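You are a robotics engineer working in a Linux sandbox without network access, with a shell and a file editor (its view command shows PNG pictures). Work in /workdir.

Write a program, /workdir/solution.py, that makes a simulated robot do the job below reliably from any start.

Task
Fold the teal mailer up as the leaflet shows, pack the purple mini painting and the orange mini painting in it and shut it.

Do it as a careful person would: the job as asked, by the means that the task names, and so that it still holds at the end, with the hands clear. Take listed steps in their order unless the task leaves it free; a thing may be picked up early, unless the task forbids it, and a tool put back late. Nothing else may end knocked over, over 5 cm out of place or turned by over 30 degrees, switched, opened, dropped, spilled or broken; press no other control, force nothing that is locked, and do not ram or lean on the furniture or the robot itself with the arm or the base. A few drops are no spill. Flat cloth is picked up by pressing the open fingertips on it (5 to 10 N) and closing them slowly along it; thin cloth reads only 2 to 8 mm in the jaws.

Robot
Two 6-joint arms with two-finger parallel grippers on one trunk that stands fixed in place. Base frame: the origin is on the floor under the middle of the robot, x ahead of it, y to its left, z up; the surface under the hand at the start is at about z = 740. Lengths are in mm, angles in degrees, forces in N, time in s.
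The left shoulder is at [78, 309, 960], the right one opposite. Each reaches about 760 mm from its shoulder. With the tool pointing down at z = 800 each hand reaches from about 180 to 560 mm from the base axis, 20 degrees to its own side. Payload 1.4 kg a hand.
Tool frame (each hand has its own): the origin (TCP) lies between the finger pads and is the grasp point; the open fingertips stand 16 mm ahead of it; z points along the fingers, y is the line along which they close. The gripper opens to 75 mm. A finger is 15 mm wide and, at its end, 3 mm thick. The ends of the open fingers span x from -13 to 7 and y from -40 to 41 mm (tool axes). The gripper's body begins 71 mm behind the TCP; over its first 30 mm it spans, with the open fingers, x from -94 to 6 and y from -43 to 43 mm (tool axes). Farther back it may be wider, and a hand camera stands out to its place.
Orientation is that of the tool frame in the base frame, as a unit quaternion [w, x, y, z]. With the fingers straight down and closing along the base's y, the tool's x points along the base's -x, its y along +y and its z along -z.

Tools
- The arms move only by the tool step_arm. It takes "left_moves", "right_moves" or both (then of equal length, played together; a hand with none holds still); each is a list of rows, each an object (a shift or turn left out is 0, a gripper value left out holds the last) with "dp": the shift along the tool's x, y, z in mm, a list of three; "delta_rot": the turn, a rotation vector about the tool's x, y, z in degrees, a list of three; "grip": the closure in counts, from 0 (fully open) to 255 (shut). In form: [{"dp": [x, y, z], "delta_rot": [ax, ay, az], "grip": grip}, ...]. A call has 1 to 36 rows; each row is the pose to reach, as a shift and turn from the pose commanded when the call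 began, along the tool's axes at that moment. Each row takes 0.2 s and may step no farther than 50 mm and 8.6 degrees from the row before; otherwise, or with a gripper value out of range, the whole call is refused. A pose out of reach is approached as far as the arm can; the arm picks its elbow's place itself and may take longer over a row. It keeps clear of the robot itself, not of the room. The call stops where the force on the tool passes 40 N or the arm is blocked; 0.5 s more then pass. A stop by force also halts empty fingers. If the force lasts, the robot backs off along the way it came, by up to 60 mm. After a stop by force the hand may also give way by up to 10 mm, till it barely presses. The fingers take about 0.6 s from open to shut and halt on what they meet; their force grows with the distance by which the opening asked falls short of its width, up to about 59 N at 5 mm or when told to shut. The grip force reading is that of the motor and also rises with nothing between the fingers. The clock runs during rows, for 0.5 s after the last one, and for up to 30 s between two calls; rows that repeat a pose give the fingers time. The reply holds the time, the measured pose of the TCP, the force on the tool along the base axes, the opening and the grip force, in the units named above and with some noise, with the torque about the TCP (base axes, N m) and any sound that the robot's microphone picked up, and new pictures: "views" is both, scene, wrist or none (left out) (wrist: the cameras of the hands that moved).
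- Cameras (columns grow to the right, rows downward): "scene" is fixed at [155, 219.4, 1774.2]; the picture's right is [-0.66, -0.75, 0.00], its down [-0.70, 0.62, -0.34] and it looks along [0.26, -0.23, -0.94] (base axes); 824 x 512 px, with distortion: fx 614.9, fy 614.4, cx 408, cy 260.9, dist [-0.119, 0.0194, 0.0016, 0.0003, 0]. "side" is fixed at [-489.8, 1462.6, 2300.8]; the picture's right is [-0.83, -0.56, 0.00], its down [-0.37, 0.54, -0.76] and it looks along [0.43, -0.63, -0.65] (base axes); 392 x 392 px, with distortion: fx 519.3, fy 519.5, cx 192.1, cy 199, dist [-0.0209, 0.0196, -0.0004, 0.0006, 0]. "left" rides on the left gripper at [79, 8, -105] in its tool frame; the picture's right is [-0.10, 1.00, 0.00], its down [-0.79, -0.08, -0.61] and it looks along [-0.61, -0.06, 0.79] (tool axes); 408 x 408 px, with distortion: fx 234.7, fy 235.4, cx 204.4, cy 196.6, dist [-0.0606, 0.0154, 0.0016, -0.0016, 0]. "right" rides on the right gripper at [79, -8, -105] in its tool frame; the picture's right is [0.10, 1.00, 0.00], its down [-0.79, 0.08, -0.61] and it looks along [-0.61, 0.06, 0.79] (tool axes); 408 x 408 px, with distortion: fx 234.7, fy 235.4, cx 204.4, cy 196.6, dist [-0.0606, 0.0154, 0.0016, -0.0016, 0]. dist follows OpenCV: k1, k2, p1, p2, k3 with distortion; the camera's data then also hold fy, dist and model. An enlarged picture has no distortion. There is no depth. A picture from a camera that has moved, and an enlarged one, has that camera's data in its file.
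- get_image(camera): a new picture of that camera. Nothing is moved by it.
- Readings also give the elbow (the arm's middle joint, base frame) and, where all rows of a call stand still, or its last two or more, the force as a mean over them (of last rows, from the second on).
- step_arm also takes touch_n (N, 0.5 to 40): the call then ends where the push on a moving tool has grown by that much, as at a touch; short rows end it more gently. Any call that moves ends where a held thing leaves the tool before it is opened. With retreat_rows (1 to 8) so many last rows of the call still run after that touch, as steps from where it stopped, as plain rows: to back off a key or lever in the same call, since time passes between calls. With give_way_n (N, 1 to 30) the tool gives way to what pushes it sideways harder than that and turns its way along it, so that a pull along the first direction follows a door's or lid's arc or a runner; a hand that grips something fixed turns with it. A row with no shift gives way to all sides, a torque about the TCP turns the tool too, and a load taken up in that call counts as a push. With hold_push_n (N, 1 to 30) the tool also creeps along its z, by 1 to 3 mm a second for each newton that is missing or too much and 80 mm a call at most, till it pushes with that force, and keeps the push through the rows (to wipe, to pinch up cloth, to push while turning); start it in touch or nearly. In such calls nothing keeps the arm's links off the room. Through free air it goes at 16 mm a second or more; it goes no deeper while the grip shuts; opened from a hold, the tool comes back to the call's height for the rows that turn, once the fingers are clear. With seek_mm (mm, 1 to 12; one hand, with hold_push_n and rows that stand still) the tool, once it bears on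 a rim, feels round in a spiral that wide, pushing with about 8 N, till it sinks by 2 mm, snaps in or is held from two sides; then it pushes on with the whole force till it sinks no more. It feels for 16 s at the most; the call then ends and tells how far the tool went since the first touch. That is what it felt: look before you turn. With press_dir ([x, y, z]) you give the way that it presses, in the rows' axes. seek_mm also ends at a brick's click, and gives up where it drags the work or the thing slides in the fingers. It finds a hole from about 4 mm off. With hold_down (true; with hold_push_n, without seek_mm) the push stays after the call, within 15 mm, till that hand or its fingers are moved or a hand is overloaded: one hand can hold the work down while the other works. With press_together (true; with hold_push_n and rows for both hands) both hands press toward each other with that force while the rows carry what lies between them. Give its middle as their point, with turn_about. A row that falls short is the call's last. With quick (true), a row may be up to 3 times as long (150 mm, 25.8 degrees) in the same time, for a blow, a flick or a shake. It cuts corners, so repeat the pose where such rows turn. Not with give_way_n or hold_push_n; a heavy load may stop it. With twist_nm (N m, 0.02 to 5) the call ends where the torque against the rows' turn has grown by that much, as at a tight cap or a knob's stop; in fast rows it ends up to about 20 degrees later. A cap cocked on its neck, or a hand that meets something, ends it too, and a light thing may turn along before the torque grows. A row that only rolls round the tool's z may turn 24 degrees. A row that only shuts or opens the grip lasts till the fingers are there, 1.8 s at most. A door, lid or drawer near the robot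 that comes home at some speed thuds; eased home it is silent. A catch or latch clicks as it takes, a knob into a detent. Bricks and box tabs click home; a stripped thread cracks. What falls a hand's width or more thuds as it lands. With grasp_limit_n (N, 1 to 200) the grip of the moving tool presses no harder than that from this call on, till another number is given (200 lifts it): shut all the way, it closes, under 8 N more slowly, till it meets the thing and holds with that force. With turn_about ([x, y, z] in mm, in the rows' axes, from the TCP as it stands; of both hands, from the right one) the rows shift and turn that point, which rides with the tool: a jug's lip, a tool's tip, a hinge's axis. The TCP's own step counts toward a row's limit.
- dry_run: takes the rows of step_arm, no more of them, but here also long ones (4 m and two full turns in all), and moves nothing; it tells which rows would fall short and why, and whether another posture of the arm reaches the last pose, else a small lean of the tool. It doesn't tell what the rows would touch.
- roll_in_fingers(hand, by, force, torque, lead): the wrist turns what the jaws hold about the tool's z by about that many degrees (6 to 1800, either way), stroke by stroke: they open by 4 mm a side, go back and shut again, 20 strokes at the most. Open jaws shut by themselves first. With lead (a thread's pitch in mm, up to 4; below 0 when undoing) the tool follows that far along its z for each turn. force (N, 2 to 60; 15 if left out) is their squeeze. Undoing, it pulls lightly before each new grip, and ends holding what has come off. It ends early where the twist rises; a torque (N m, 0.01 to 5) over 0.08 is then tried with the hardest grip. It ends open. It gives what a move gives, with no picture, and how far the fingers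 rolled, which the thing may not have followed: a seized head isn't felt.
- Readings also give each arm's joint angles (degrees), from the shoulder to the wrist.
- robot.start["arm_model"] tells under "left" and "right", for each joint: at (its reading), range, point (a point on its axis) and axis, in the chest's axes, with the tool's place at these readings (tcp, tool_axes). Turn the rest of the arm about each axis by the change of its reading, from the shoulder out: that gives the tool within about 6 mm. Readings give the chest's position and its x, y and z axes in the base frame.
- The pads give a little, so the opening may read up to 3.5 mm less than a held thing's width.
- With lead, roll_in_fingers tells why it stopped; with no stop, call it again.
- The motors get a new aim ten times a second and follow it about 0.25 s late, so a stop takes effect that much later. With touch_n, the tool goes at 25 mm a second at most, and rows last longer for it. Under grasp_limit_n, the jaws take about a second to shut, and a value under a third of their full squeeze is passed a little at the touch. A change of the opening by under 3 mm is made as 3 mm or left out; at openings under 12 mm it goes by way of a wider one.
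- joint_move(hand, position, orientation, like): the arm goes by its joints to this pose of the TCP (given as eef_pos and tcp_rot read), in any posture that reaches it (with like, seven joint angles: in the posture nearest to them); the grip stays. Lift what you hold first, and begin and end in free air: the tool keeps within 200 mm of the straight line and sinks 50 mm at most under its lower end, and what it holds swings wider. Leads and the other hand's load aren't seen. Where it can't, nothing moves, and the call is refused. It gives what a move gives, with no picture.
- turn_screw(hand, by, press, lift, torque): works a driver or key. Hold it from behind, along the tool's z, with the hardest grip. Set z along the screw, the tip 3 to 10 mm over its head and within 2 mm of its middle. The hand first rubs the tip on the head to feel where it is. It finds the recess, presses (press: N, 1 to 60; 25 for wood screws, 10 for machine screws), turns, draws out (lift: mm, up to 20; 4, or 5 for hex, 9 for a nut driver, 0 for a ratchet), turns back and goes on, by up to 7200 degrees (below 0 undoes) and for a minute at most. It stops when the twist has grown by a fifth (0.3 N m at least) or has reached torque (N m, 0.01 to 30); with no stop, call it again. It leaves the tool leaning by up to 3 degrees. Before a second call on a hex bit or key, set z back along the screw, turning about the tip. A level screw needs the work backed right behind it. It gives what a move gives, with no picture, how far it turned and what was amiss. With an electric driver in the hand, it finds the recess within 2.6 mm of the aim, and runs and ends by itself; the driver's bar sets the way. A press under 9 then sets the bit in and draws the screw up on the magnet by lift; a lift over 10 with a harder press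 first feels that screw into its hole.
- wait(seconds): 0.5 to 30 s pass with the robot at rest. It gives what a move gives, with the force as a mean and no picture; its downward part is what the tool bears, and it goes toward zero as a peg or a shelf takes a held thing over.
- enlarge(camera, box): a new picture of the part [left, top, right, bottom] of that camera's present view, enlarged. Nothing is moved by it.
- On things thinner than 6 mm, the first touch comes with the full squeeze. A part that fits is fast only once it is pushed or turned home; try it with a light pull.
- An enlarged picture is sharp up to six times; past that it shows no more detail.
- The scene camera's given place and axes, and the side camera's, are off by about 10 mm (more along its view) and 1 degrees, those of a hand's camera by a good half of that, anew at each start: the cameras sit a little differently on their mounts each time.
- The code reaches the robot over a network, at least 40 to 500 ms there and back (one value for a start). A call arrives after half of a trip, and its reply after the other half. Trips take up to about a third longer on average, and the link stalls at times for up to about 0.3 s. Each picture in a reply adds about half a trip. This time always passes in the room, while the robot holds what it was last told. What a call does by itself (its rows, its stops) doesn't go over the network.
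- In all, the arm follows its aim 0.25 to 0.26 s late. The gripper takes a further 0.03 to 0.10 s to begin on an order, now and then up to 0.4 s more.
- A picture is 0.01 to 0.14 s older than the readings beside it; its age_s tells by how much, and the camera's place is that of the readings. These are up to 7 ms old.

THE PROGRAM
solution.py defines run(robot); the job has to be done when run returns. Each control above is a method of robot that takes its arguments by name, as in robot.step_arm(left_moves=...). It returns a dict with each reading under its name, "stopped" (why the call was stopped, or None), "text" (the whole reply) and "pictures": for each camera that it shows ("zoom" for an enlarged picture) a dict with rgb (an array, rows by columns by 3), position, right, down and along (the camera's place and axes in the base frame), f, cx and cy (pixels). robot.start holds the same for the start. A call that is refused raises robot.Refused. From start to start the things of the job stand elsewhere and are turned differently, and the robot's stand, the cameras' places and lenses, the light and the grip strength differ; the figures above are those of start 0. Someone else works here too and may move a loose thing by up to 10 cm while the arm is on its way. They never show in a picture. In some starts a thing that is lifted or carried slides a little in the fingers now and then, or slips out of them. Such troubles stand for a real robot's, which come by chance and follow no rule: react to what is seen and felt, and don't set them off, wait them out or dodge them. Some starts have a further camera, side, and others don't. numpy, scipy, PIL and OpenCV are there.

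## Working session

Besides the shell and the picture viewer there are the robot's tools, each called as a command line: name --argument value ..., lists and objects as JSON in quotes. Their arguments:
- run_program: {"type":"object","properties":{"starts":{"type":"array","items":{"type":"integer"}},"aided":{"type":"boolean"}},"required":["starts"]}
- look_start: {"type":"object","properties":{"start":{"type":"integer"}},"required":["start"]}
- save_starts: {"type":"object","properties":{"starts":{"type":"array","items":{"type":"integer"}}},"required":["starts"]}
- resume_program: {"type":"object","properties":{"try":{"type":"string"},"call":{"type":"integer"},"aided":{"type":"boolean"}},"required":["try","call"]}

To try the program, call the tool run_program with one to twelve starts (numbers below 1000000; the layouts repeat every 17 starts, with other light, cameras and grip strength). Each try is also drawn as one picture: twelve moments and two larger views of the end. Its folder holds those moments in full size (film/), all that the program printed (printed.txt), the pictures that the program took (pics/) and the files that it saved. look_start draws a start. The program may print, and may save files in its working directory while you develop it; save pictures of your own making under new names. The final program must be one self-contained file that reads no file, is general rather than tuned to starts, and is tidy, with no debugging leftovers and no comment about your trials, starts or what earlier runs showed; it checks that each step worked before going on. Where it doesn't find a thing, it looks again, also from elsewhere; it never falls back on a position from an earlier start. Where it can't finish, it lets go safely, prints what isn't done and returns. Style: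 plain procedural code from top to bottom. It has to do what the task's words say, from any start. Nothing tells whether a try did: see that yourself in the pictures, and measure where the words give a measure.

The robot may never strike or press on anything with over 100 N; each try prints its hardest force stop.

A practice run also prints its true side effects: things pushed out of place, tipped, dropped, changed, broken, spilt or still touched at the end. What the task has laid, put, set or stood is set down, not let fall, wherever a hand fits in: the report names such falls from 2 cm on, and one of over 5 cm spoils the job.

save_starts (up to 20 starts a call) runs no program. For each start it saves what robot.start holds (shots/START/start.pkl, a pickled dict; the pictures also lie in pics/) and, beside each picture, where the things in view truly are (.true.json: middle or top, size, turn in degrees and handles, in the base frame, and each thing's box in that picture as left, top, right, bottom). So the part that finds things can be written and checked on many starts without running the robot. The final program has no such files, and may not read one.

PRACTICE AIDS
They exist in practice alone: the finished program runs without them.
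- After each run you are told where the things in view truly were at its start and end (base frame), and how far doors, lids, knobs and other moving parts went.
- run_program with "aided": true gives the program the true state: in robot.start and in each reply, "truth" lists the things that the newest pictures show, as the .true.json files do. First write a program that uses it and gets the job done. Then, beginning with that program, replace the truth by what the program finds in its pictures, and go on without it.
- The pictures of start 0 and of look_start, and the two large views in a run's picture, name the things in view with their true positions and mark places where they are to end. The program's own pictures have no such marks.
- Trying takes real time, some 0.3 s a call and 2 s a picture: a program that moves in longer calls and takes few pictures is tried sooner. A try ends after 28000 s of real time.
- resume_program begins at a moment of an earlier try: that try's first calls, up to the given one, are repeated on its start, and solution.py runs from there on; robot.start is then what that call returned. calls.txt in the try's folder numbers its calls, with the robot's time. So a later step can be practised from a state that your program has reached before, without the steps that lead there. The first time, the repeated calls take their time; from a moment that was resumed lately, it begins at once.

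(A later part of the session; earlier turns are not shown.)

```bash
cd /workdir/dev; cat src/30_model.py src/40_vision.py
```

```text
# ---------------------------------------------------------------- the mailer's shape

def mirrored(half):
    """Outline from its right half."""
    return half + [(-x, y) for x, y in half[::-1] if x]


def make_panels():
    """For each panel: its parent, a point of its crease, the way it extends, and its flat outline."""
    panels = {
        "base": (None, (0, 0), (0, 0), mirrored([(88.2, -56.5), (88.2, 56.5)])),
        "front": ("base", (0, -56.5), (0, -1), mirrored(
            [(0, -108.5), (5.5, -109.9), (9.5, -113.9), (10.9, -119.3), (85.8, -119.3), (85.8, -56.5)])),
        "back": ("base", (0, 56.5), (0, 1), mirrored([(85.8, 56.5), (85.8, 119.4)])),
        "lid": ("back", (0, 119.4), (0, 1), mirrored([(77.8, 119.4), (77.8, 228.6)])),
        "flap": ("lid", (0, 228.6), (0, 1), mirrored(
            [(72.5, 228.6), (72.5, 262), (70.8, 270.6), (66, 278), (58.9, 282.7), (50.2, 284.3)])),
    }
    ear = [(85, 59.8), (133.6, 59.8), (137.6, 63.8), (137.6, 101.4), (112.3, 115.4), (85, 117.2)]
    for hand in SIDE:
        s = -SIDE[hand]
        sided = {
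            "front ear": ("front", 85, [(x, -y) for x, y in ear]),
            "back ear": ("back", 85, ear),
            "outer": ("base", 88.2, [(88.2, -57.9), (151.7, -57.9), (151.7, 57.9), (88.2, 57.9)]),
            "top": (hand + " outer", 151.2, [(151.7, -53.7), (158, -53.7), (158, 53.7), (151.7, 53.7)]),
            "inner": (hand + " top", 158, [(158, -53.7), (219.4, -50.8), (219.4, -40), (222.5, -38.3), (222.5, -20.3),
                                           (219.4, -18.5), (219.4, 18.5), (222.5, 20.3), (222.5, 38.3), (219.4, 40),
                                           (219.4, 50.8), (158, 53.7)]),
            "wing": ("lid", 77.3, [(77.8, 122.1), (85.9, 123.3), (95, 126.9), (104.1, 133.5), (113, 142.1),
                                   (122, 153.7), (130.9, 167.4), (130.9, 202.5), (77.8, 221.2)]),
        }
        for name, (parent, crease, outline) in sided.items():
            panels[hand + " " + name] = (parent, (s * crease, 0), (s, 0), [(s * x, y) for x, y in outline])
    return panels


PANELS = make_panels()
HALF = 1.5  # half the card's thickness


def edge_samples(outline):
    """Points along an outline in the card's middle plane, and their outward normals."""
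    corners = vec(*outline)
    following = np.roll(corners, -1, 0)
    sense = np.sign((corners[:, 0] * following[:, 1] - corners[:, 1] * following[:, 0]).sum())
    points, normals = [], []
    for a, b in zip(corners, following):
        length = np.linalg.norm(b - a)
        for along in np.linspace(2, length - 2, int(length / 4)) if length > 6 else []:
            points.append([*(a + (b - a) * along / length), HALF])
            normals.append(sense * vec(b[1] - a[1], a[0] - b[0], 0) / length)
    return vec(*points), vec(*normals)


EDGES = {name: edge_samples(panel[3]) for name, panel in PANELS.items()}


def panel_frames(place, folds):
    """Rotation and shift that take each panel from the flat blank to where it stands."""
    frames = {}
    for name, (parent, crease, outward, _) in PANELS.items():
        if parent is None:
            frames[name] = rot([0, 0, place[2]]), vec(place[0], place[1], TABLE)
            continue
        turn = rot(np.cross(vec(*outward, 0), UP) * folds.get(name, 0))
        pivot = vec(*crease, HALF)
        axes, shift = frames[parent]
        frames[name] = axes @ turn, shift + axes @ (pivot - turn @ pivot)
    return frames


def fold(name):
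    return S["folds"].get(name, 0)


def mailer_points():
    """Points all over the panels as they are known to stand."""
    clouds = [np.zeros((1, 3))]
    for name, (axes, shift) in panel_frames(S["place"], S["folds"]).items() if S["folds"] else ():
        rim = EDGES[name][0]
        clouds += [(rim + (rim.mean(0) - rim) * part) @ axes.T + shift for part in (0, .25, .5, .75)]
    return np.vstack(clouds)


def at(x, y, z):
    """A point of the mailer's frame in the base frame."""
    return vec(S["place"][0], S["place"][1], TABLE) + along(x, y, z)


def along(x, y, z):
    """A direction of the mailer's frame in the base frame."""
    return rot([0, 0, S["place"][2]]) @ vec(x, y, z)


# ---------------------------------------------------------------- seeing

def camera_of(picture):
    u, _, v = np.linalg.svd(np.column_stack([picture["right"], picture["down"], picture["along"]]))
    return dict(position=vec(*picture["position"]), axes=u @ v, rgb=picture["rgb"].astype(np.float32),
                focal=vec(picture["f"], picture.get("fy", picture["f"])), centre=vec(picture["cx"], picture["cy"]),
                dist=picture.get("dist", [0] * 5))


def shifted(camera, change):
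    """The camera turned about and shifted along its own axes."""
    return dict(camera, axes=camera["axes"] @ rot(change[:3]), position=camera["position"] + camera["axes"] @ change[3:])


def mounted(camera, hand, zero, mount):
    """A hand's camera where it truly is, given the joints' zero offsets and the mount's error."""
    tcp, axes = arm_pose(hand, camera["joints"] + zero)[:2]
    position, turn = camera["in_tool"]
    return shifted(dict(camera, position=tcp + axes @ position, axes=axes @ turn), mount)


def photo(name):
    """A new picture with the best known place of its camera."""
    camera = camera_of(S["robot"].get_image(camera=name)["pictures"][name])
    if name == "scene":
        return shifted(camera, S["scene error"])
    tcp, axes = read_pose(name)
    camera.update(joints=read_joints(name), in_tool=(axes.T @ (camera["position"] - tcp), axes.T @ camera["axes"]))
    return mounted(camera, name, S[name]["zero"], S[name]["mount"])


def project(camera, points):
    """Pixels of points; those behind or far beside the camera land well outside the picture."""
    local = (points - camera["position"]) @ camera["axes"]
    depth = np.maximum(local[..., 2], 5)
    x, y = local[..., 0] / depth, local[..., 1] / depth
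    k1, k2, p1, p2 = camera["dist"][:4]
    r2 = np.minimum(x * x + y * y, 2)
    scale, xy = 1 + k1 * r2 + k2 * r2 * r2, np.clip(x * y, -1, 1)
    bent = np.stack([x * scale + 2 * p1 * xy + p2 * (r2 + 2 * np.minimum(x * x, 2)),
                     y * scale + 2 * p2 * xy + p1 * (r2 + 2 * np.minimum(y * y, 2))], -1)
    return camera["centre"] + camera["focal"] * bent


def sample(image, pixels):
    pixels = pixels.astype(np.float32)
    return cv2.remap(image, pixels[..., 0], pixels[..., 1], cv2.INTER_LINEAR)


def tealness(rgb):
    return (rgb[..., 1] - rgb[..., 0]) / (rgb[..., 1] + rgb[..., 0] + 20)


def card_vote(rgb):
    """1 where a pixel shows teal card, -1 where it shows something else, 0 where it is too dark to tell."""
    return np.where(tealness(rgb) > .12, 1, np.where(rgb[..., 0] > 80, -1, 0)).astype(np.float32)


def table_grid(centre, reach, cell, height=0):
    """Points of a level plane as a picture whose rows go along x and whose columns go along y."""
    steps = np.arange(-reach, reach + 1, cell)
    x, y = np.meshgrid(centre[0] + steps, centre[1] + steps, indexing="ij")
    return np.stack([x, y, np.full(x.shape, TABLE + height)], -1)


def silhouette(camera, frames):
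    mask = np.zeros(camera["rgb"].shape[:2], np.uint8)
    for name, (axes, shift) in frames.items():
        corners = vec(*PANELS[name][3])
        steps = np.linspace(corners, np.roll(corners, -1, 0), 4, endpoint=False, axis=1).reshape(-1, 2)
        for z in (0, 2 * HALF):
            pixels = project(camera, np.c_[steps, np.full(len(steps), z)] @ axes.T + shift)
            cv2.fillPoly(mask, [np.round(pixels * 8).astype(np.int32)], 255, shift=3)
    return mask


def search_mailer(camera, place, folds, reach, turns):
    """The place within reach of a guess, and among the given turns, where the mailer's shape fits best."""
    cell, size = 5, 300
    seen = card_vote(sample(camera["rgb"], project(camera, table_grid(place, size + reach, cell, 3))))
    above = dict(camera, rgb=np.zeros((400, 400)), axes=DOWN, focal=vec(1, 1) * .5 * (camera["position"][2] - TABLE),
                 centre=vec(200, 200) + .5 * (place[:2] - camera["position"][:2]) * (1, -1), dist=[0] * 5)
    pixels = project(above, table_grid(place, size, cell, 3))
    best = -np.inf, place
    for turn in turns:
        shape = sample(silhouette(above, panel_frames(place + (0, 0, turn), folds)), pixels) / np.float32(255)
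        score = cv2.matchTemplate(seen, 1.5 * shape - .5 * cv2.dilate(shape, np.ones((9, 9))), cv2.TM_CCORR)
        i, j = np.unravel_index(score.argmax(), score.shape)
        best = max(best, (score[i, j] / shape.sum(), place + (i * cell - reach, j * cell - reach, turn)),
                   key=lambda pair: pair[0])
    return best


def rim_pixels(camera, name, axes, shift):
    """Where the middle of a panel's rim lies in a picture, and the directions across it, outward."""
    points, normals = EDGES[name]
    middle, onward, outward = (project(camera, flat @ axes.T + shift)
                               for flat in (points, points + np.cross(UP, normals), points + normals))
    across = (onward - middle)[:, ::-1] * (1, -1)
    across /= np.linalg.norm(across, axis=1)[:, None] + 1e-9
    return middle, across * np.sign(((outward - middle) * across).sum(1))[:, None]


def match_outline(camera, place, folds, reach):
    """Find the mailer's rim against its background within reach pixels of where the model has it."""
    frames = panel_frames(place, folds)
    mask = silhouette(camera, frames)
    offsets = np.arange(-reach - 6, reach + 6.1, .5)
    matches, expected = {}, 0
    for name, (axes, shift) in frames.items():
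        middle, across = rim_pixels(camera, name, axes, shift)
        upper = project(camera, (EDGES[name][0] + UP) @ axes.T + shift)
        points = EDGES[name][0] + np.sign(((upper - middle) * across).sum(1))[:, None] * HALF * UP
        pixels = project(camera, points @ axes.T + shift)
        rim = (sample(mask, (pixels + 2 * across)[None])[0] < 60) & (sample(mask, (pixels - 2 * across)[None])[0] > 200)
        if not rim.any():
            continue
        points, pixels, across = points[rim], pixels[rim], across[rim]
        rgb = sample(camera["rgb"], pixels[:, None] + across[:, None] * offsets[None, :, None])
        teal, red = tealness(rgb), rgb[..., 0]
        plausible = (np.maximum(teal[:, :-24], teal[:, 6:-18]) > .12) & (teal[:, 18:-6] < .02) & (red[:, 18:-6] > 70)
        rise = red[:, 14:-10] - red[:, 10:-14]
        peak = np.clip(np.where(plausible, rise, 0).argmax(1), 1, rise.shape[1] - 2)
        row = np.arange(len(peak))
        before, top, after = (rise[row, peak + k] for k in (-1, 0, 1))
        found = offsets[12 + peak] + np.clip(.25 * (before - after) / np.minimum(before - 2 * top + after, -1e-3), -.3, .3)
        good = plausible[row, peak] & (top > 15)
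        expected += len(points)
        if good.any():
            matches[name] = points[good], (pixels + across * found[:, None])[good], across[good]
    return matches, expected


def misfit(camera, place, folds, matches):
    """Distance in pixels of each matched rim point from the model."""
    frames = panel_frames(place, folds)
    points = np.vstack([m[0] @ frames[name][0].T + frames[name][1] for name, m in matches.items()])
    found, across = (np.vstack([m[k] for m in matches.values()]) for k in (1, 2))
    return ((project(camera, points) - found) * across).sum(1)


def fit_outline(model, values, weights, reaches=(24, 14, 8, 4, 3)):
    """Adjust values till model(values) = (camera, place, folds) fits the picture.

    Returns the values, the matches, and the number and share of rim points that agree.
    """
    prior = vec(*values)
    for reach in reaches:
        matches, expected = match_outline(*model(values), reach)
        if sum(len(m[0]) for m in matches.values()) < 15:
            return prior, {}, 0, 0
        values = least_squares(lambda v: np.r_[misfit(*model(v), matches), (v - prior) * weights], values,
                               loss="cauchy", f_scale=reach / 5, x_scale=1.0, max_nfev=12).x
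    agree = (abs(misfit(*model(values), matches)) < 1).sum()
    return values, matches, agree, agree / expected


def fit_camera(camera, place):
    """Where a camera stands, judged by the flat blank at a given place."""
    rough = search_mailer(camera, place, {}, 60, range(-12, 13, 4))[1]
    turn = rot([0, 0, place[2] - rough[2]])
    camera = dict(camera, axes=turn @ camera["axes"],
                  position=turn @ (camera["position"] - vec(*rough[:2], 0)) + vec(*place[:2], 0))
    change, matches, agree, share = fit_outline(lambda v: (shifted(camera, v), place, {}), np.zeros(6), .02)
    return shifted(camera, change), matches, agree, share


def calibration_views(hand, count):
    """Safe poses, as unlike as can be, from which the hand's camera sees the blank."""
    random = np.random.default_rng(0)
    views = []
    for _ in range(2500):
        point = vec(random.uniform(300, 480), SIDE[hand] * random.uniform(-60, 260), TABLE + random.uniform(70, 150))
        side = random.uniform(0, 360)
        axes = rot(vec(cos(side), sin(side), 0) * random.uniform(0, 50)) @ rot(UP * random.uniform(-90, 90)) @ DOWN
        lens, sight, wrist = point + axes @ vec(77, 0, -121), axes @ vec(-.61, 0, .79), point + axes @ vec(-46, 0, -182)
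        if sight[2] > -.55 or lens[2] < TABLE + 140 or min(lens[0], wrist[0] - 40) < 220 or wrist[1] < -300:
            continue
        q, spare = arm_joints(hand, point - axes @ TIP, axes)
        off = np.linalg.norm(lens + sight * (TABLE - lens[2]) / sight[2] - at(0, 40, 0))
        if spare > 12:
            views.append((off, q, way(point, axes, OPEN)))
    parked = hand_balls(OTHER[hand], parking(OTHER[hand]), OPEN)
    views = [view for view in sorted(views, key=lambda view: view[0])[:200] if arm_gap(hand_balls(hand, view[2], OPEN), parked) > 25]
    views = views[:max(3 * count, sum(view[0] < 110 for view in views))]
    chosen = views[:1]
    while len(chosen) < count:
        chosen.append(max(views, key=lambda view: min(np.linalg.norm((view[1] - c[1]) * (2, 1, 1, 1, 1.5, .7)) for c in chosen)))
    return [view[2] for view in sorted(chosen, key=lambda view: view[1][5])]


def calibrate():
    """Find the joints' zero offsets and the cameras' mounts from pictures of the flat blank.

    Returns the pictures, or none if they don't agree, as when the blank was moved meanwhile.
    """
    shots = []
    for hand in SIDE:
        for view in calibration_views(hand, 9):
            travel({hand: view})
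            camera = photo(hand)
            _, matches, agree, share = fit_camera(camera, S["place"])
            if agree > 100 and share > .45:
                shots.append((hand, camera, matches))
        park(hand)
    if min(sum(shot[0] == hand for shot in shots) for hand in SIDE) < 5:
        return []

    def errors(v):
        own = {"left": v[:12], "right": v[12:24]}
        return np.concatenate([misfit(mounted(camera, hand, own[hand][:6], own[hand][6:]), S["place"] + v[24:], {}, matches)
                               for hand, camera, matches in shots])

    weights = np.r_[np.tile([10, 10, 10, 2, 2, 2, 10, 10, 10, 1, 1, 1], 2), 0, 0, 0]
    v = least_squares(lambda v: np.r_[errors(v), v * weights], np.zeros(27), loss="soft_l1", f_scale=3, max_nfev=20).x
    if np.percentile(abs(errors(v)), 90) > 1.5:
        return []
    S["left"].update(zero=v[:6], mount=v[6:12])
    S["right"].update(zero=v[12:18], mount=v[18:24])
    S["place"] = S["place"] + v[24:]
    for hand in SIDE:
        S[hand]["pose"] = true_pose(hand)
    return [mounted(camera, hand, S[hand]["zero"], S[hand]["mount"]) for hand, camera, _ in shots]


def overviews():
    """Pictures from all three cameras, with the hands parked."""
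    park("left", "right")
    return [photo(name) for name in ("left", "right", "scene")]


def find_blank():
    """Find the flat blank anywhere on the table."""
    for _ in range(3):
        found = [(*search_mailer(camera, vec(380, 100, 0), {}, 300, range(-180, 180, 6)), camera) for camera in overviews()]
        score, S["place"], _ = max(found, key=lambda entry: entry[0])
        if score > .5:
            return
        travel({hand: way((330, 160 * SIDE[hand], 960), DOWN, OPEN) for hand in SIDE})
    raise Trouble("the flat mailer was not found")


def measure_table(cameras):
    """The table's near edge, its right edge, and how far ahead it is free."""
    cell = 5
    grid = table_grid((450, -50), 600, cell)
    xs, ys = grid[:, 0, 0], grid[0, :, 1]
    blank = np.zeros(grid.shape[:2], np.uint8)
    for name, (axes, shift) in panel_frames(S["place"], {}).items():
        corners = np.pad(vec(*PANELS[name][3]), ((0, 0), (0, 1))) @ axes.T + shift
        cv2.fillPoly(blank, [np.int32((corners[:, 1::-1] - (ys[0], xs[0])) / cell)], 1)
    beside = cv2.dilate(blank, np.ones((13, 13))) > cv2.dilate(blank, np.ones((7, 7)))
    free = blank > 0
    for camera in cameras:
        rgb = sample(camera["rgb"], project(camera, grid))
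        tint = np.log((rgb[..., ::2] + 5) / (rgb[..., 1:2] + 5))
        lit = (rgb[..., 0] > 80) & (tint[..., 1] < -.1) & (tint[..., 0] > -.05)
        if (lit & beside).sum() > 50:
            free |= lit & (np.linalg.norm(tint - np.median(tint[lit & beside], 0), axis=-1) < .09)
    free = cv2.morphologyEx(free.astype(np.uint8), cv2.MORPH_CLOSE, np.ones((5, 5)))
    free = cv2.morphologyEx(free, cv2.MORPH_OPEN, np.ones((5, 5))) > 0
    middle = free[:, (ys > -130) & (ys < 190)]
    near = xs[np.argmax(middle.mean(1) > .3)]
    far = xs[np.argmax(((middle.mean(1) < .75) & (xs > 560)) | (xs > 850))]
    right = ys[np.argmax(free[(xs > near + 60) & (xs < 560)].mean(0) > .25)]
    S["table"] = dict(near=near, far=far, right=right)


def hangs_on(name, ancestor):
    return name is not None and (name == ancestor or hangs_on(PANELS[name][0], ancestor))


def scan_fold(camera, name):
    """The angle of a fold at which the teal faces that it moves end where the picture's teal ends."""
    teal = np.clip(tealness(camera["rgb"]) / .25, 0, 1)

    def score(angle):
        total = -.03 * abs(angle - fold(name))
        for part, (axes, shift) in panel_frames(S["place"], dict(S["folds"], **{name: angle})).items():
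            if hangs_on(part, name):
                facing = np.sign((camera["position"] - shift) @ axes[:, 2])
                pixels, across = rim_pixels(camera, part, axes, shift + facing * HALF * axes[:, 2])
                total += (sample(teal, (pixels - 1.5 * across)[None]) - sample(teal, (pixels + 1.5 * across)[None])).sum()
        return total

    return float(max(range(-6, 121), key=score))


def fit_mailer(camera, loose):
    """Fit the mailer's place and the loose folds to a picture; True if that explains it."""
    def model(v):
        return camera, v[:3], dict(S["folds"], **dict(zip(loose, v[3:])))

    before = S["place"], dict(S["folds"])
    values = np.r_[S["place"], [fold(name) for name in loose]]
    values, _, agree, share = fit_outline(model, values, np.r_[.1, .1, .2, np.full(len(loose), .05)])
    S["place"] = values[:3]
    if loose and agree >= 40:
        for name in loose:
            S["folds"][name] = scan_fold(camera, name)
        S["place"], _, agree, share = fit_outline(lambda v: (camera, v, S["folds"]), S["place"], vec(.1, .1, .2), (6, 3))
    if agree < 40 or share < .3:
        S["place"], S["folds"] = before
        return False
    return True


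def shows_card(camera, points):
    """Whether a camera sees teal card at most of the given points of the mailer's frame."""
    pixels = project(camera, vec(*(at(*point) for point in points)))
    return card_vote(sample(camera["rgb"], pixels[None])).mean() > 0


def locate(hand, loose=()):
    """Bring the mailer's place up to date from a hand's camera, looking from elsewhere if need be."""
    camera = photo(hand)
    if fit_mailer(camera, loose):
        return
    last = S["place"]
    for camera in [camera, photo("scene")]:
        S["place"] = search_mailer(camera, last, S["folds"], 120, range(-40, 41, 5))[1]
        if fit_mailer(camera, loose):
            return
    S["place"] = last
    raise Trouble("the mailer was not found")


# ---------------------------------------------------------------- the paintings

PAINTING = vec(102, 51, 18)
CORNERS = vec(*[(x, y, z) for x in (-.5, .5) for y in (-.5, .5) for z in (0, 1)]) * PAINTING


def paint_mask(rgb, colour):
    red, green, blue = np.moveaxis(cv2.GaussianBlur(rgb, (0, 0), .7) + 8, -1, 0)
    if colour == "purple":
        return (blue > 1.13 * green) & (red > .98 * green) & (blue - green > 9)
    return (red > 1.36 * green) & (red > 1.7 * blue) & (red > 70)


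def see_painting(camera, colour, height=0):
    """Place (x, y, turn) of a painting that lies at a height, and its misfit in mm; None if not in view."""
    mask = paint_mask(camera["rgb"], colour).astype(np.uint8)
    grid = table_grid((400, -60), 480, 3, height + PAINTING[2] / 2)
    pixels = project(camera, grid)
    flat = cv2.morphologyEx(sample(mask, pixels), cv2.MORPH_CLOSE, np.ones((7, 7)))
    flat[grid[..., 0] < S["table"]["near"] - 60] = 0
    count, labels, stats, _ = cv2.connectedComponentsWithStats(flat)
    if count < 2 or stats[1:, 4].max() < 200:
        return None
    blob = labels == 1 + stats[1:, 4].argmax()
    (x, y), _, turn = cv2.minAreaRect(grid[blob][:, :2].astype(np.float32))
    region = np.zeros_like(mask)
    cv2.fillConvexPoly(region, cv2.convexHull(np.int32(pixels[cv2.dilate(blob.astype(np.uint8), np.ones((5, 5))) > 0])), 1)
    ways = np.array([(cos(a), sin(a)) for a in range(0, 360, 10)]).T
    spots = np.argwhere(mask & region)[:, ::-1]
    extent = (spots @ ways).max(0)
    beyond = sample(camera["rgb"], (spots[(spots @ ways).argmax(0)] + 4 * ways.T)[None])[0]
    hidden = np.ptp(beyond, axis=1) < .18 * beyond.max(1) + 3
    scale = np.linalg.norm(camera["position"] - (x, y, TABLE)) / camera["focal"][0]

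    def errors(v):
        """Where the robot or the picture's edge hides a side, the painting may reach farther than it is seen to."""
        corners = CORNERS @ rot([0, 0, v[2]]).T + (v[0], v[1], TABLE + height)
        excess = ((project(camera, corners) @ ways).max(0) - extent) * scale
        return np.where(hidden & (excess > 0), .01 * excess, excess)

    fit = min((least_squares(errors, [x, y, turn + quarter], loss="soft_l1", f_scale=1.5) for quarter in (0, 90)),
              key=lambda result: result.cost)
    return fit.x, np.sqrt(np.mean(fit.fun ** 2)) + 20 * max(0, hidden.mean() - .55)
```

```bash
cd /workdir/dev; cat src/50_handle.py src/70_lid.py src/90_main.py
```

```text
def find_painting(colour):
    """Look for a painting from more and more places till it is seen whole."""
    stands = [None, (340, -200, 0), (420, -120, 0), (300, -280, -20), (330, -60, 20), (440, -260, 0)]
    partly = []
    for stand in stands:
        if stand:
            travel({"right": way((*stand[:2], 930), rot(stand[2] * UP) @ rot([0, -4, 0]) @ DOWN, OPEN)})
        for name in ("right", "scene"):
            seen = see_painting(photo(name), colour)
            if seen and seen[1] < 5:
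                return seen[0]
            partly += [seen] if seen else []
    if not partly:
        raise Trouble("the %s painting was not found" % colour)
    return min(partly, key=lambda seen: seen[1])[0]


def painting_grasp(place, level=False):
    """The least slanted waypoint that takes a painting across its width, or None."""
    slants = [(0, 0)] if level else sorted(((a, b) for a in range(-15, 16, 5) for b in range(-35, 36, 5)),
                                           key=lambda slant: 3 * abs(slant[0]) + abs(slant[1]))
    for slant in slants:
        options = [way((place[0], place[1], TABLE + 5), rot(UP * (place[2] + flip)) @ DOWN @ rot([*slant, 0]), 68)
                   for flip in (0, 180)]
        best = max(options, key=lambda w: margin("right", w))
        if min(margin("right", raised(best, z)) for z in (0, 70)) > 3:
            return best
    return None


def take_painting(colour, level=False):
    """Grip a painting where it lies. Returns its place and the grasp."""
    for _ in range(4):
        place = find_painting(colour)
        grasp = painting_grasp(place, level) or painting_grasp(place)
        if grasp is None:
            raise Trouble("the %s painting is out of reach" % colour)
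        travel({"right": raised(grasp, 70)})
        seen = see_painting(photo("right"), colour)
        if not seen or seen[1] > 4 or np.linalg.norm(seen[0][:2] - place[:2]) > 25:
            park("right")
            continue
        place = seen[0]
        grasp = painting_grasp(place, level) or painting_grasp(place) or grasp
        travel({"right": raised(grasp, 40)})
        move({"right": [raised(grasp, 24)]})
        settle("right")
        move({"right": [grasp]}, step=8)
        move({"right": [dict(grasp, width=SHUT)]}, dwell=4, grasp_limit_n=GRIP)
        if holds_painting():
            return place, grasp
        move({"right": [dict(grasp, width=OPEN), raised(grasp, 70)]}, grasp_limit_n=200)
        park("right")
    raise Trouble("the %s painting could not be gripped" % colour)


def holds_painting():
    return abs(opening("right") - PAINTING[1] + 1) < 5


def set_aside(colour):
    """Lay a painting by the table's right edge, clear of the folding and where it can be gripped upright."""
    aside = max(-335, S["table"]["right"] + 80)
    for _ in range(4):
        place = find_painting(colour)
        inmost = (CORNERS @ rot([0, 0, place[2]]).T)[:, 1].max() + place[1]
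        if inmost < aside + 40 and painting_grasp(place, level=True):
            S[colour] = place
            return
        other = find_painting("orange" if colour == "purple" else "purple")
        place, grasp = take_painting(colour)
        spots = [vec(x, aside) for x in range(int(max(280, S["table"]["near"] + 70)), 521, 10)]
        spot = max(spots, key=lambda s: min(np.linalg.norm(s - other[:2]), 135) - .01 * abs(s[0] - 520 * (colour == "orange")))
        goals = [dict(grasp, point=vec(*spot, TABLE + 5), axes=rot(UP * (flip - place[2])) @ grasp["axes"], width=SHUT)
                 for flip in (0, 180)]
        goal = max(goals, key=lambda w: margin("right", w))
        move({"right": [here("right", 24 * UP)]})
        move({"right": swing_path("right", here("right"), raised(goal, 24))}, step=20, turn=5)
        if holds_painting():
            move({"right": [dict(goal, push=-1.5 * UP)]}, step=6)
        move({"right": [here("right", width=70)]}, dwell=2, grasp_limit_n=200)
        move({"right": [here("right", 70 * UP)]})
        park("right")
    raise Trouble("the %s painting could not be set aside" % colour)


# ---------------------------------------------------------------- sliding the blank

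# Pairs of inside corners of the blank's outline that two fingertips can steer it by.
CORNER_PAIRS = [((-97, 122), (97, 122)), ((-144, -64), (144, 64)), ((-144, 64), (144, -64)),
                ((-97, 122), (144, -64)), ((97, 122), (-144, -64))]


def on_blank(place, x, y):
    return vec(place[0], place[1], TABLE) + rot([0, 0, place[2]]) @ vec(x, y, 0)


def corner_mouth(x, y):
    """The way from a corner of the outline to where a fingertip comes down with room to spare."""
    return np.sign((x, y)) * ((12, 4) if y > 100 else (6, 6))


def slide_path(start, goal, count=12):
    """Places from start to goal that keep the blank short of the table's far limit."""
    outline = np.vstack([panel[3] for panel in PANELS.values()])
    first, last = on_blank(start, 0, 55), on_blank(goal, 0, 55)
    path = []
    for part in np.linspace(0, 1, count + 1):
        turn = start[2] + wrap(goal[2] - start[2]) * part
        x, y, _ = first + (last - first) * part - rot([0, 0, turn]) @ vec(0, 55, 0)
        farthest = x + (outline @ vec(cos(turn), -sin(turn))).max()
        path.append(vec(x - max(0, farthest - S["table"]["far"] + 10) * (0 < part < 1), y, turn))
    return path


def fingertip_track(hand, corner, path):
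    """Waypoints of a shut hand that stays in a corner of the blank for as much of a path as it can."""
    best = []
    for lean, sideways in ((15, False), (25, False), (35, False), (45, False), (20, True)):
        track = []
        for place in path:
            point = on_blank(place, *corner)
            toward = vec(.34, .94 * SIDE[hand], 0) if sideways else (vec(60, 420 * SIDE[hand], 0) - point) * (1, 1, 0)
            w = way(point, tool_axes(leaning(toward, lean), np.cross(UP, toward if sideways else -toward)), SHUT)
            if min(margin(hand, w), margin(hand, raised(w, 40))) < 4 or point[0] < S["table"]["near"] + 12:
                break
            track.append(w)
        best = max(best, track, key=len)
    return best


def slide_blank(goal):
    """Steer the blank to a place with a fingertip of each hand in a corner of its outline."""
    for _ in range(8):
        if (abs(wrap(S["place"] - goal)) < (9, 18, 3)).all() and np.linalg.norm(S["place"][:2] - goal[:2]) < 30:
            return
        path = slide_path(S["place"], goal)
        options = []
        for pair in CORNER_PAIRS:
            for corners in (pair, pair[::-1]):
                tracks = {hand: fingertip_track(hand, corner, path) for hand, corner in zip(SIDE, corners)}
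                apart = [(a["point"] - b["point"])[1] > 40 for a, b in zip(*tracks.values())]
                options.append(((apart + [False]).index(False), tracks, corners))
        count, tracks, corners = max(options, key=lambda option: option[0])
        if count < 2:
            raise Trouble("no corners of the blank can be reached")
        before = S["place"]
        landings = {hand: dict(tracks[hand][0], point=tracks[hand][0]["point"] + along(*corner_mouth(*corner), 0))
                    for hand, corner in zip(SIDE, corners)}
        travel({hand: raised(landings[hand], 50) for hand in SIDE})
        locate("right")
        if np.linalg.norm(S["place"] - before) > 4:
            continue
        move({hand: [raised(landings[hand], 10)] for hand in SIDE})
        settle(*SIDE)
        move({hand: [dict(landings[hand], push=-3 * UP), dict(tracks[hand][0], push=-3 * UP)] for hand in SIDE}, step=4)
        rep(*SIDE)
        for track in tracks.values():
            for a, b in zip(track, track[1:]):
                b["push"] = 3 * (unit(b["point"] - a["point"]) - UP)
        move({hand: track[1:count] for hand, track in tracks.items()}, step=10)
        catch_up({hand: track[count - 1]["point"] + track[count - 1]["push"] * (1, 1, 0) for hand, track in tracks.items()}, (1, 1, 0))
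        move({hand: [eased(hand), raised(eased(hand), 60)] for hand in SIDE}, step=12)
        S["place"] = path[count - 1]
        locate("right")
        print('  slid', corners, count, path[count - 1], S['place'])
    raise Trouble("the blank could not be slid into place")




# ---------------------------------------------------------------- packing

def packing_place():
    """Where the box stands with its lid alongside the right arm, clear of the wrist."""
    x = np.clip(S["table"]["near"] + 112, 375, 410)
    return vec(x, 20, np.degrees(np.arctan2(320, x - 60)) - 174)


def over_box(x, y, z, width=SHUT, press=0.0):
    return way(at(x, y, z), tool_axes(-UP, along(0, -1, 0)), width, -press * UP)


def round_the_lid(width):
    """Waypoints from behind the lid, round its wing, to over the box."""
    return [over_box(*point, width) for point in ((270, 110, 50), (250, 20, 88), (230, -8, 88), (14, -3, 88))]


def in_box(colour, layer):
    """Whether the right camera sees a painting lie flat and well within the walls, on so many others."""
    seen = see_painting(photo("right"), colour, 2 * HALF + layer * PAINTING[2])
    print('  in_box', seen and (loc(vec(*seen[0][:2], 0)), seen[0][2] - S["place"][2], seen[1]))
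    if not seen or seen[1] > 5:
        return False
    corners = CORNERS @ rot([0, 0, seen[0][2]]).T + vec(*seen[0][:2], TABLE) - at(0, 0, 0)
    return (abs(corners @ rot([0, 0, S["place"][2]]))[:, :2] < (80, 56)).all()


def pack(colour, layer):
    """Lay a painting in the box, on as many others as layer says."""
    rest = 2 * HALF + layer * PAINTING[2] + 5
    park("right")
    take_painting(colour, level=True)
    move({"right": [here("right", 20 * UP)]})
    path = round_the_lid(SHUT)
    for leg in (swing_path("right", here("right"), path[0]), path[1:]):
        if holds_painting():
            move({"right": leg}, step=24)
    if not holds_painting():
        raise Trouble("the %s painting slipped out of the fingers" % colour)
    settle("right")
    seen = see_painting(photo("right"), colour, 83)
    print('  in hand', seen and (loc(vec(*seen[0][:2], 0)), seen[0][2] - S["place"][2], seen[1]))
    move({"right": [over_box(14, -3, rest + 3), over_box(14, -3, rest, press=2)]}, step=7)
    move({"right": [dict(eased("right"), width=59)]}, dwell=2, grasp_limit_n=200)
    move({"right": [here("right", (88 - rest) * UP)]}, step=10)
    packed = in_box(colour, layer)
    move({"right": [over_box(230, -8, 88, 59)]}, step=30)
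    DBG('packed')
    return packed


# ---------------------------------------------------------------- the lid

def wing_pusher(hand):
    def pusher(angle, force=0.0):
        point, push = behind("right wing", {"back": 90, "right wing": angle}, 121, 176, force)
        return pose(hand, point, 10 - .425 * max(angle, 0), np.interp(angle, (0, 28), (64, 72)), -120, push=push)

    return pusher


def flap_pusher(angle, force=0.0):
    point, push = behind("flap", {"back": 90, "flap": angle}, 25, 272, force)
    slants = (np.interp(angle, (0, 25, 80), values) for values in ((9, 14, 15), (73, 68, 50), (-110, -120, -120)))
    return pose("right", point, *slants, push=push)


def crease(hand, name, pusher, over, rest, most):
    """Bend a panel so far that it springs back to about where it belongs."""
    first = fold(name) - 14
    travel({hand: backed(pusher(first), 20)})
    move({hand: [pusher(first)]}, step=12)
    sweep(hand, pusher, np.arange(over, first + 16, -14)[::-1], most)
    wait(4)
    DBG('held', hand)
    move({hand: [pusher(angle) for angle in range(over - 5, rest - 25, -10)]}, step=12)
    move({hand: [backed(here(hand), 60)]})
    S["folds"][name] = rest
    DBG('rest')


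def astride(hand, lid, flap=119, spare=0, force=0.0, ahead=0):
    """One fingertip is on the lid and the other holds the flap in; ahead slides the first to the lid's edge."""
    lean = np.interp(lid, (0, 30, 55, 67, 90), (6, 22, 35, 40, 32))
    folds, jaw = {"back": 90, "lid": lid, "flap": flap}, vec(0, cos(lean), sin(lean))
    on_flap, (edge, normal) = behind("flap", folds, 8, 263.5, 1)[0], behind("lid", folds, 8, 219, 1)
    width = (edge - on_flap) @ normal / (jaw @ normal) + spare
    point = ahead * edge + (1 - ahead) * (on_flap + width * jaw)
    axes = tool_axes(-sided(hand, sin(20), -sin(lean) * cos(20), cos(lean) * cos(20)), SIDE[hand] * along(*jaw))
    return way(at(0, 0, 0) + sided(hand, *point), axes, width - 3, force * sided(hand, *normal), vec(2, SIDE[hand] * width / 2, 16))


def shut_lid(hand):
    """Swing the lid down with its flap held in till the flap is behind the front wall."""
    holder = OTHER[hand]
    hold_down(holder, pose(holder, (86, 0, 68), 0, 30, -90, push=(0, 0, -15)))
    start, first = np.clip(fold("lid"), 0, 40), fold("flap") - 16
    travel({hand: backed(astride(hand, start, first, 24), 20)})
    move({hand: [astride(hand, start, flap, 20) for flap in np.linspace(first, 118, 6)] + [astride(hand, start)]}, step=8)
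    DBG('astride', hand)
    sweep(hand, lambda lid, force: astride(hand, lid, force=force), np.linspace(start + 8, 54, 6), most=6, slack=0)
    DBG('54', hand)
    sweep(hand, lambda lid, force: astride(hand, lid, force=force), (60, 66), most=6, slack=0)
    DBG('66', hand)
    sweep(hand, lambda lid, force: astride(hand, lid, force=force, ahead=1), (69, 76, 83), most=5, slack=0)
    DBG('83', hand)
    let_up(hand)
    let_up(holder)
    S["folds"].update(lid=82, flap=92)
    DBG('rest')


def press_lid(hand):
    """Press the lid home; True if it went level with the walls."""
    hold_down(hand, pose(hand, (0, -46, 68), 0, 25, -90, push=(0, 0, -12)))
    wait(2)
    DBG('pressed', hand)
    level = true_tip(hand)[2] < TABLE + 70
    let_up(hand)
    S["folds"].update(lid=90, flap=90)
    DBG('rest')
    return level


# ---------------------------------------------------------------- the job

def begin(robot):
    S.update({"robot": robot, "reply": robot.start, "clicks": 0, "folds": {}, "scene error": np.zeros(6)})
    for hand in SIDE:
        S[hand] = dict(zero=np.zeros(6), mount=np.zeros(6), tip=TIP)
        take_over(hand)


def survey():
    """Find the blank, calibrate the arms and cameras on it, and measure the table."""
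    for _ in range(3):
        find_blank()
        cameras = calibrate()
        if cameras:
            break
    else:
        raise Trouble("the arms could not be calibrated")
    left, right, scene = overviews()
    fitted, _, agree, _ = fit_camera(scene, S["place"])
    if agree > 60:
        S["scene error"] = np.r_[rotvec(scene["axes"].T @ fitted["axes"]), (fitted["position"] - scene["position"]) @ scene["axes"]]
    measure_table(cameras + [left, right, shifted(scene, S["scene error"])])


def work_place():
    """Where the folding begins: front wall to the robot, and the lid clear of the far things."""
    table = S["table"]
    x = min(max(min(350, table["far"] - 295), table["near"] + 80), 375)
    return vec(x, max(-335, table["right"] + 80) + 355, -90)


def attempt(step, *arguments):
    """Do a step; if it goes wrong, free the hands and begin it again."""
    for _ in range(2):
        try:
            return step(*arguments)
        except Trouble as trouble:
            print("trying again, as", trouble)
            free_hands()
    return step(*arguments)


def folding_place():
    return vec(366, 20, -90)


def lay_out():
    park("left", "right")
    locate("right")
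    slide_blank(work_place())


def raise_back_wall():
    for _ in range(8):
        look("right", "back", "right back ear")
        if fold("back") > 36:
            return
        if fold("back") > 12:
            stand_back_wall()
        elif fold("right back ear") > 11:
            start_back_wall()
        else:
            lift_back_ear()
    raise Trouble("the back wall would not come up")


def raise_front_wall():
    for _ in range(7):
        look("right", "front", "back", "right back ear")
        if fold("front") > 73:
            return
        if fold("front") < 50:
            shift_mailer(vec(max(393, S["table"]["near"] + 134), work_place()[1], -90))
        if fold("front") > 12:
            crease_front_wall()
        else:
            start_front_wall()
    raise Trouble("the front wall would not come up")


def finish_back_wall():
    for _ in range(4):
        look("right", "back", "right back ear")
        if fold("back") > 72:
            return
        shift_mailer(folding_place())
        crease_back_wall()
    raise Trouble("the back wall would not stay up")


def turn_ears_in(hand):
    ears = {end: "%s %s ear" % (hand, end) for end in ("back", "front")}
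    for _ in range(4):
        look(hand, "front", "back", *ears.values())
        ends = [end for end, name in ears.items() if fold(name) < 68]
        if not ends:
            return
        shift_mailer(folding_place())
        hold_side(OTHER[hand], (0, -20))
        for end in ends:
            fold_ear(hand, end)
        let_up(OTHER[hand])
    raise Trouble("the %s ears would not stay in" % hand)


def lock_side(hand):
    for _ in range(4):
        look(hand, *([] if locked(OTHER[hand]) or locked(hand) else ["front", "back"]))
        if locked(hand):
            beside = [(-SIDE[hand] * x, y, 10) for x in (115, 130, 145) for y in (-30, 0, 30)]
            if not shows_card(photo(hand), beside):
                return
            for name in side_folds(0, 0, hand):
                del S["folds"][name]
        shift_mailer(folding_place())
        if not locked(OTHER[hand]) and min(fold("front"), fold("back")) < 77:
            right_walls()
            look(hand, "front", "back")
        roll_side(hand)
    raise Trouble("the %s side would not lock" % hand)


def pack_painting(colour, layer):
    look("right")
    shift_mailer(packing_place(), ["right"])
    print('  packed', pack(colour, layer))


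def turn_wings_in():
    """Crease the right wing and the flap while the left hand holds the lid, then the left wing likewise."""
    for _ in range(6):
        look("right", "lid", "flap", "right wing", "left wing")
        if min(fold("right wing"), fold("left wing")) > 77 and fold("flap") > 50:
            return
        shift_mailer(folding_place(), ["right"])
        if fold("right wing") > 77 and fold("flap") > 50:
            park("left")
            clamp("right", pose("right", (30, -57, 44), 0, 46, -180, 32), 45, 40)
            bear_down("right", 14)
            crease("left", "left wing", wing_pusher("left"), 163, 92, 5.5)
            let_go("right", 10, 45)
            continue
        clamp("left", on_panel("lid", S["folds"], 62, 190, 20, 44, hand="left"), 85, 40)
        bear_down("left", 12)
        if fold("right wing") <= 77:
            crease("right", "right wing", wing_pusher("right"), 162, 92, 5.5)
        if fold("flap") <= 50:
            crease("right", "flap", flap_pusher, 112, 63, 6)
        let_go("left", 85)
    raise Trouble("the lid's wings and flap would not stay in")


def close_lid():
    for _ in range(4):
        look("right", "lid")
        if fold("lid") > 72:
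            if shows_card(photo("right"), [(x, -70, 30) for x in range(-40, 41, 10)]):
                raise Trouble("the flap is outside the front wall")
            if press_lid("right"):
                return
        else:
            locate("right", ["flap"])
            shift_mailer(folding_place(), ["right"])
            shut_lid("left")
    raise Trouble("the lid would not shut")


STEPS = [
    ("finding the mailer", survey),
    ("laying the purple painting aside", set_aside, "purple"),
    ("laying the orange painting aside", set_aside, "orange"),
    ("laying the blank out", lay_out),
    ("lifting the back wall", raise_back_wall),
    ("folding the front wall up", raise_front_wall),
    ("folding the back wall up", finish_back_wall),
    ("folding the right ears in", turn_ears_in, "right"),
    ("folding the left ears in", turn_ears_in, "left"),
    ("locking the right side", lock_side, "right"),
    ("locking the left side", lock_side, "left"),
    ("packing the purple painting", pack_painting, "purple", 0),
    ("packing the orange painting", pack_painting, "orange", 1),
    ("folding the wings and the flap in", turn_wings_in),
    ("shutting the lid", close_lid),
]


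def run(robot):
    dev_start(robot)
    for index, (_, step, *arguments) in enumerate(STEPS):
        if SKIP(index): continue
        try:
            attempt(step, *arguments)
        except (Trouble, robot.Refused) as trouble:
            print("stopped, as", trouble)
            print("not done:", "; ".join(entry[0] for entry in STEPS[index:]))
            free_hands()
            return
        DONE(index)
    park("left", "right")
    print("the mailer is folded, packed and shut")
```

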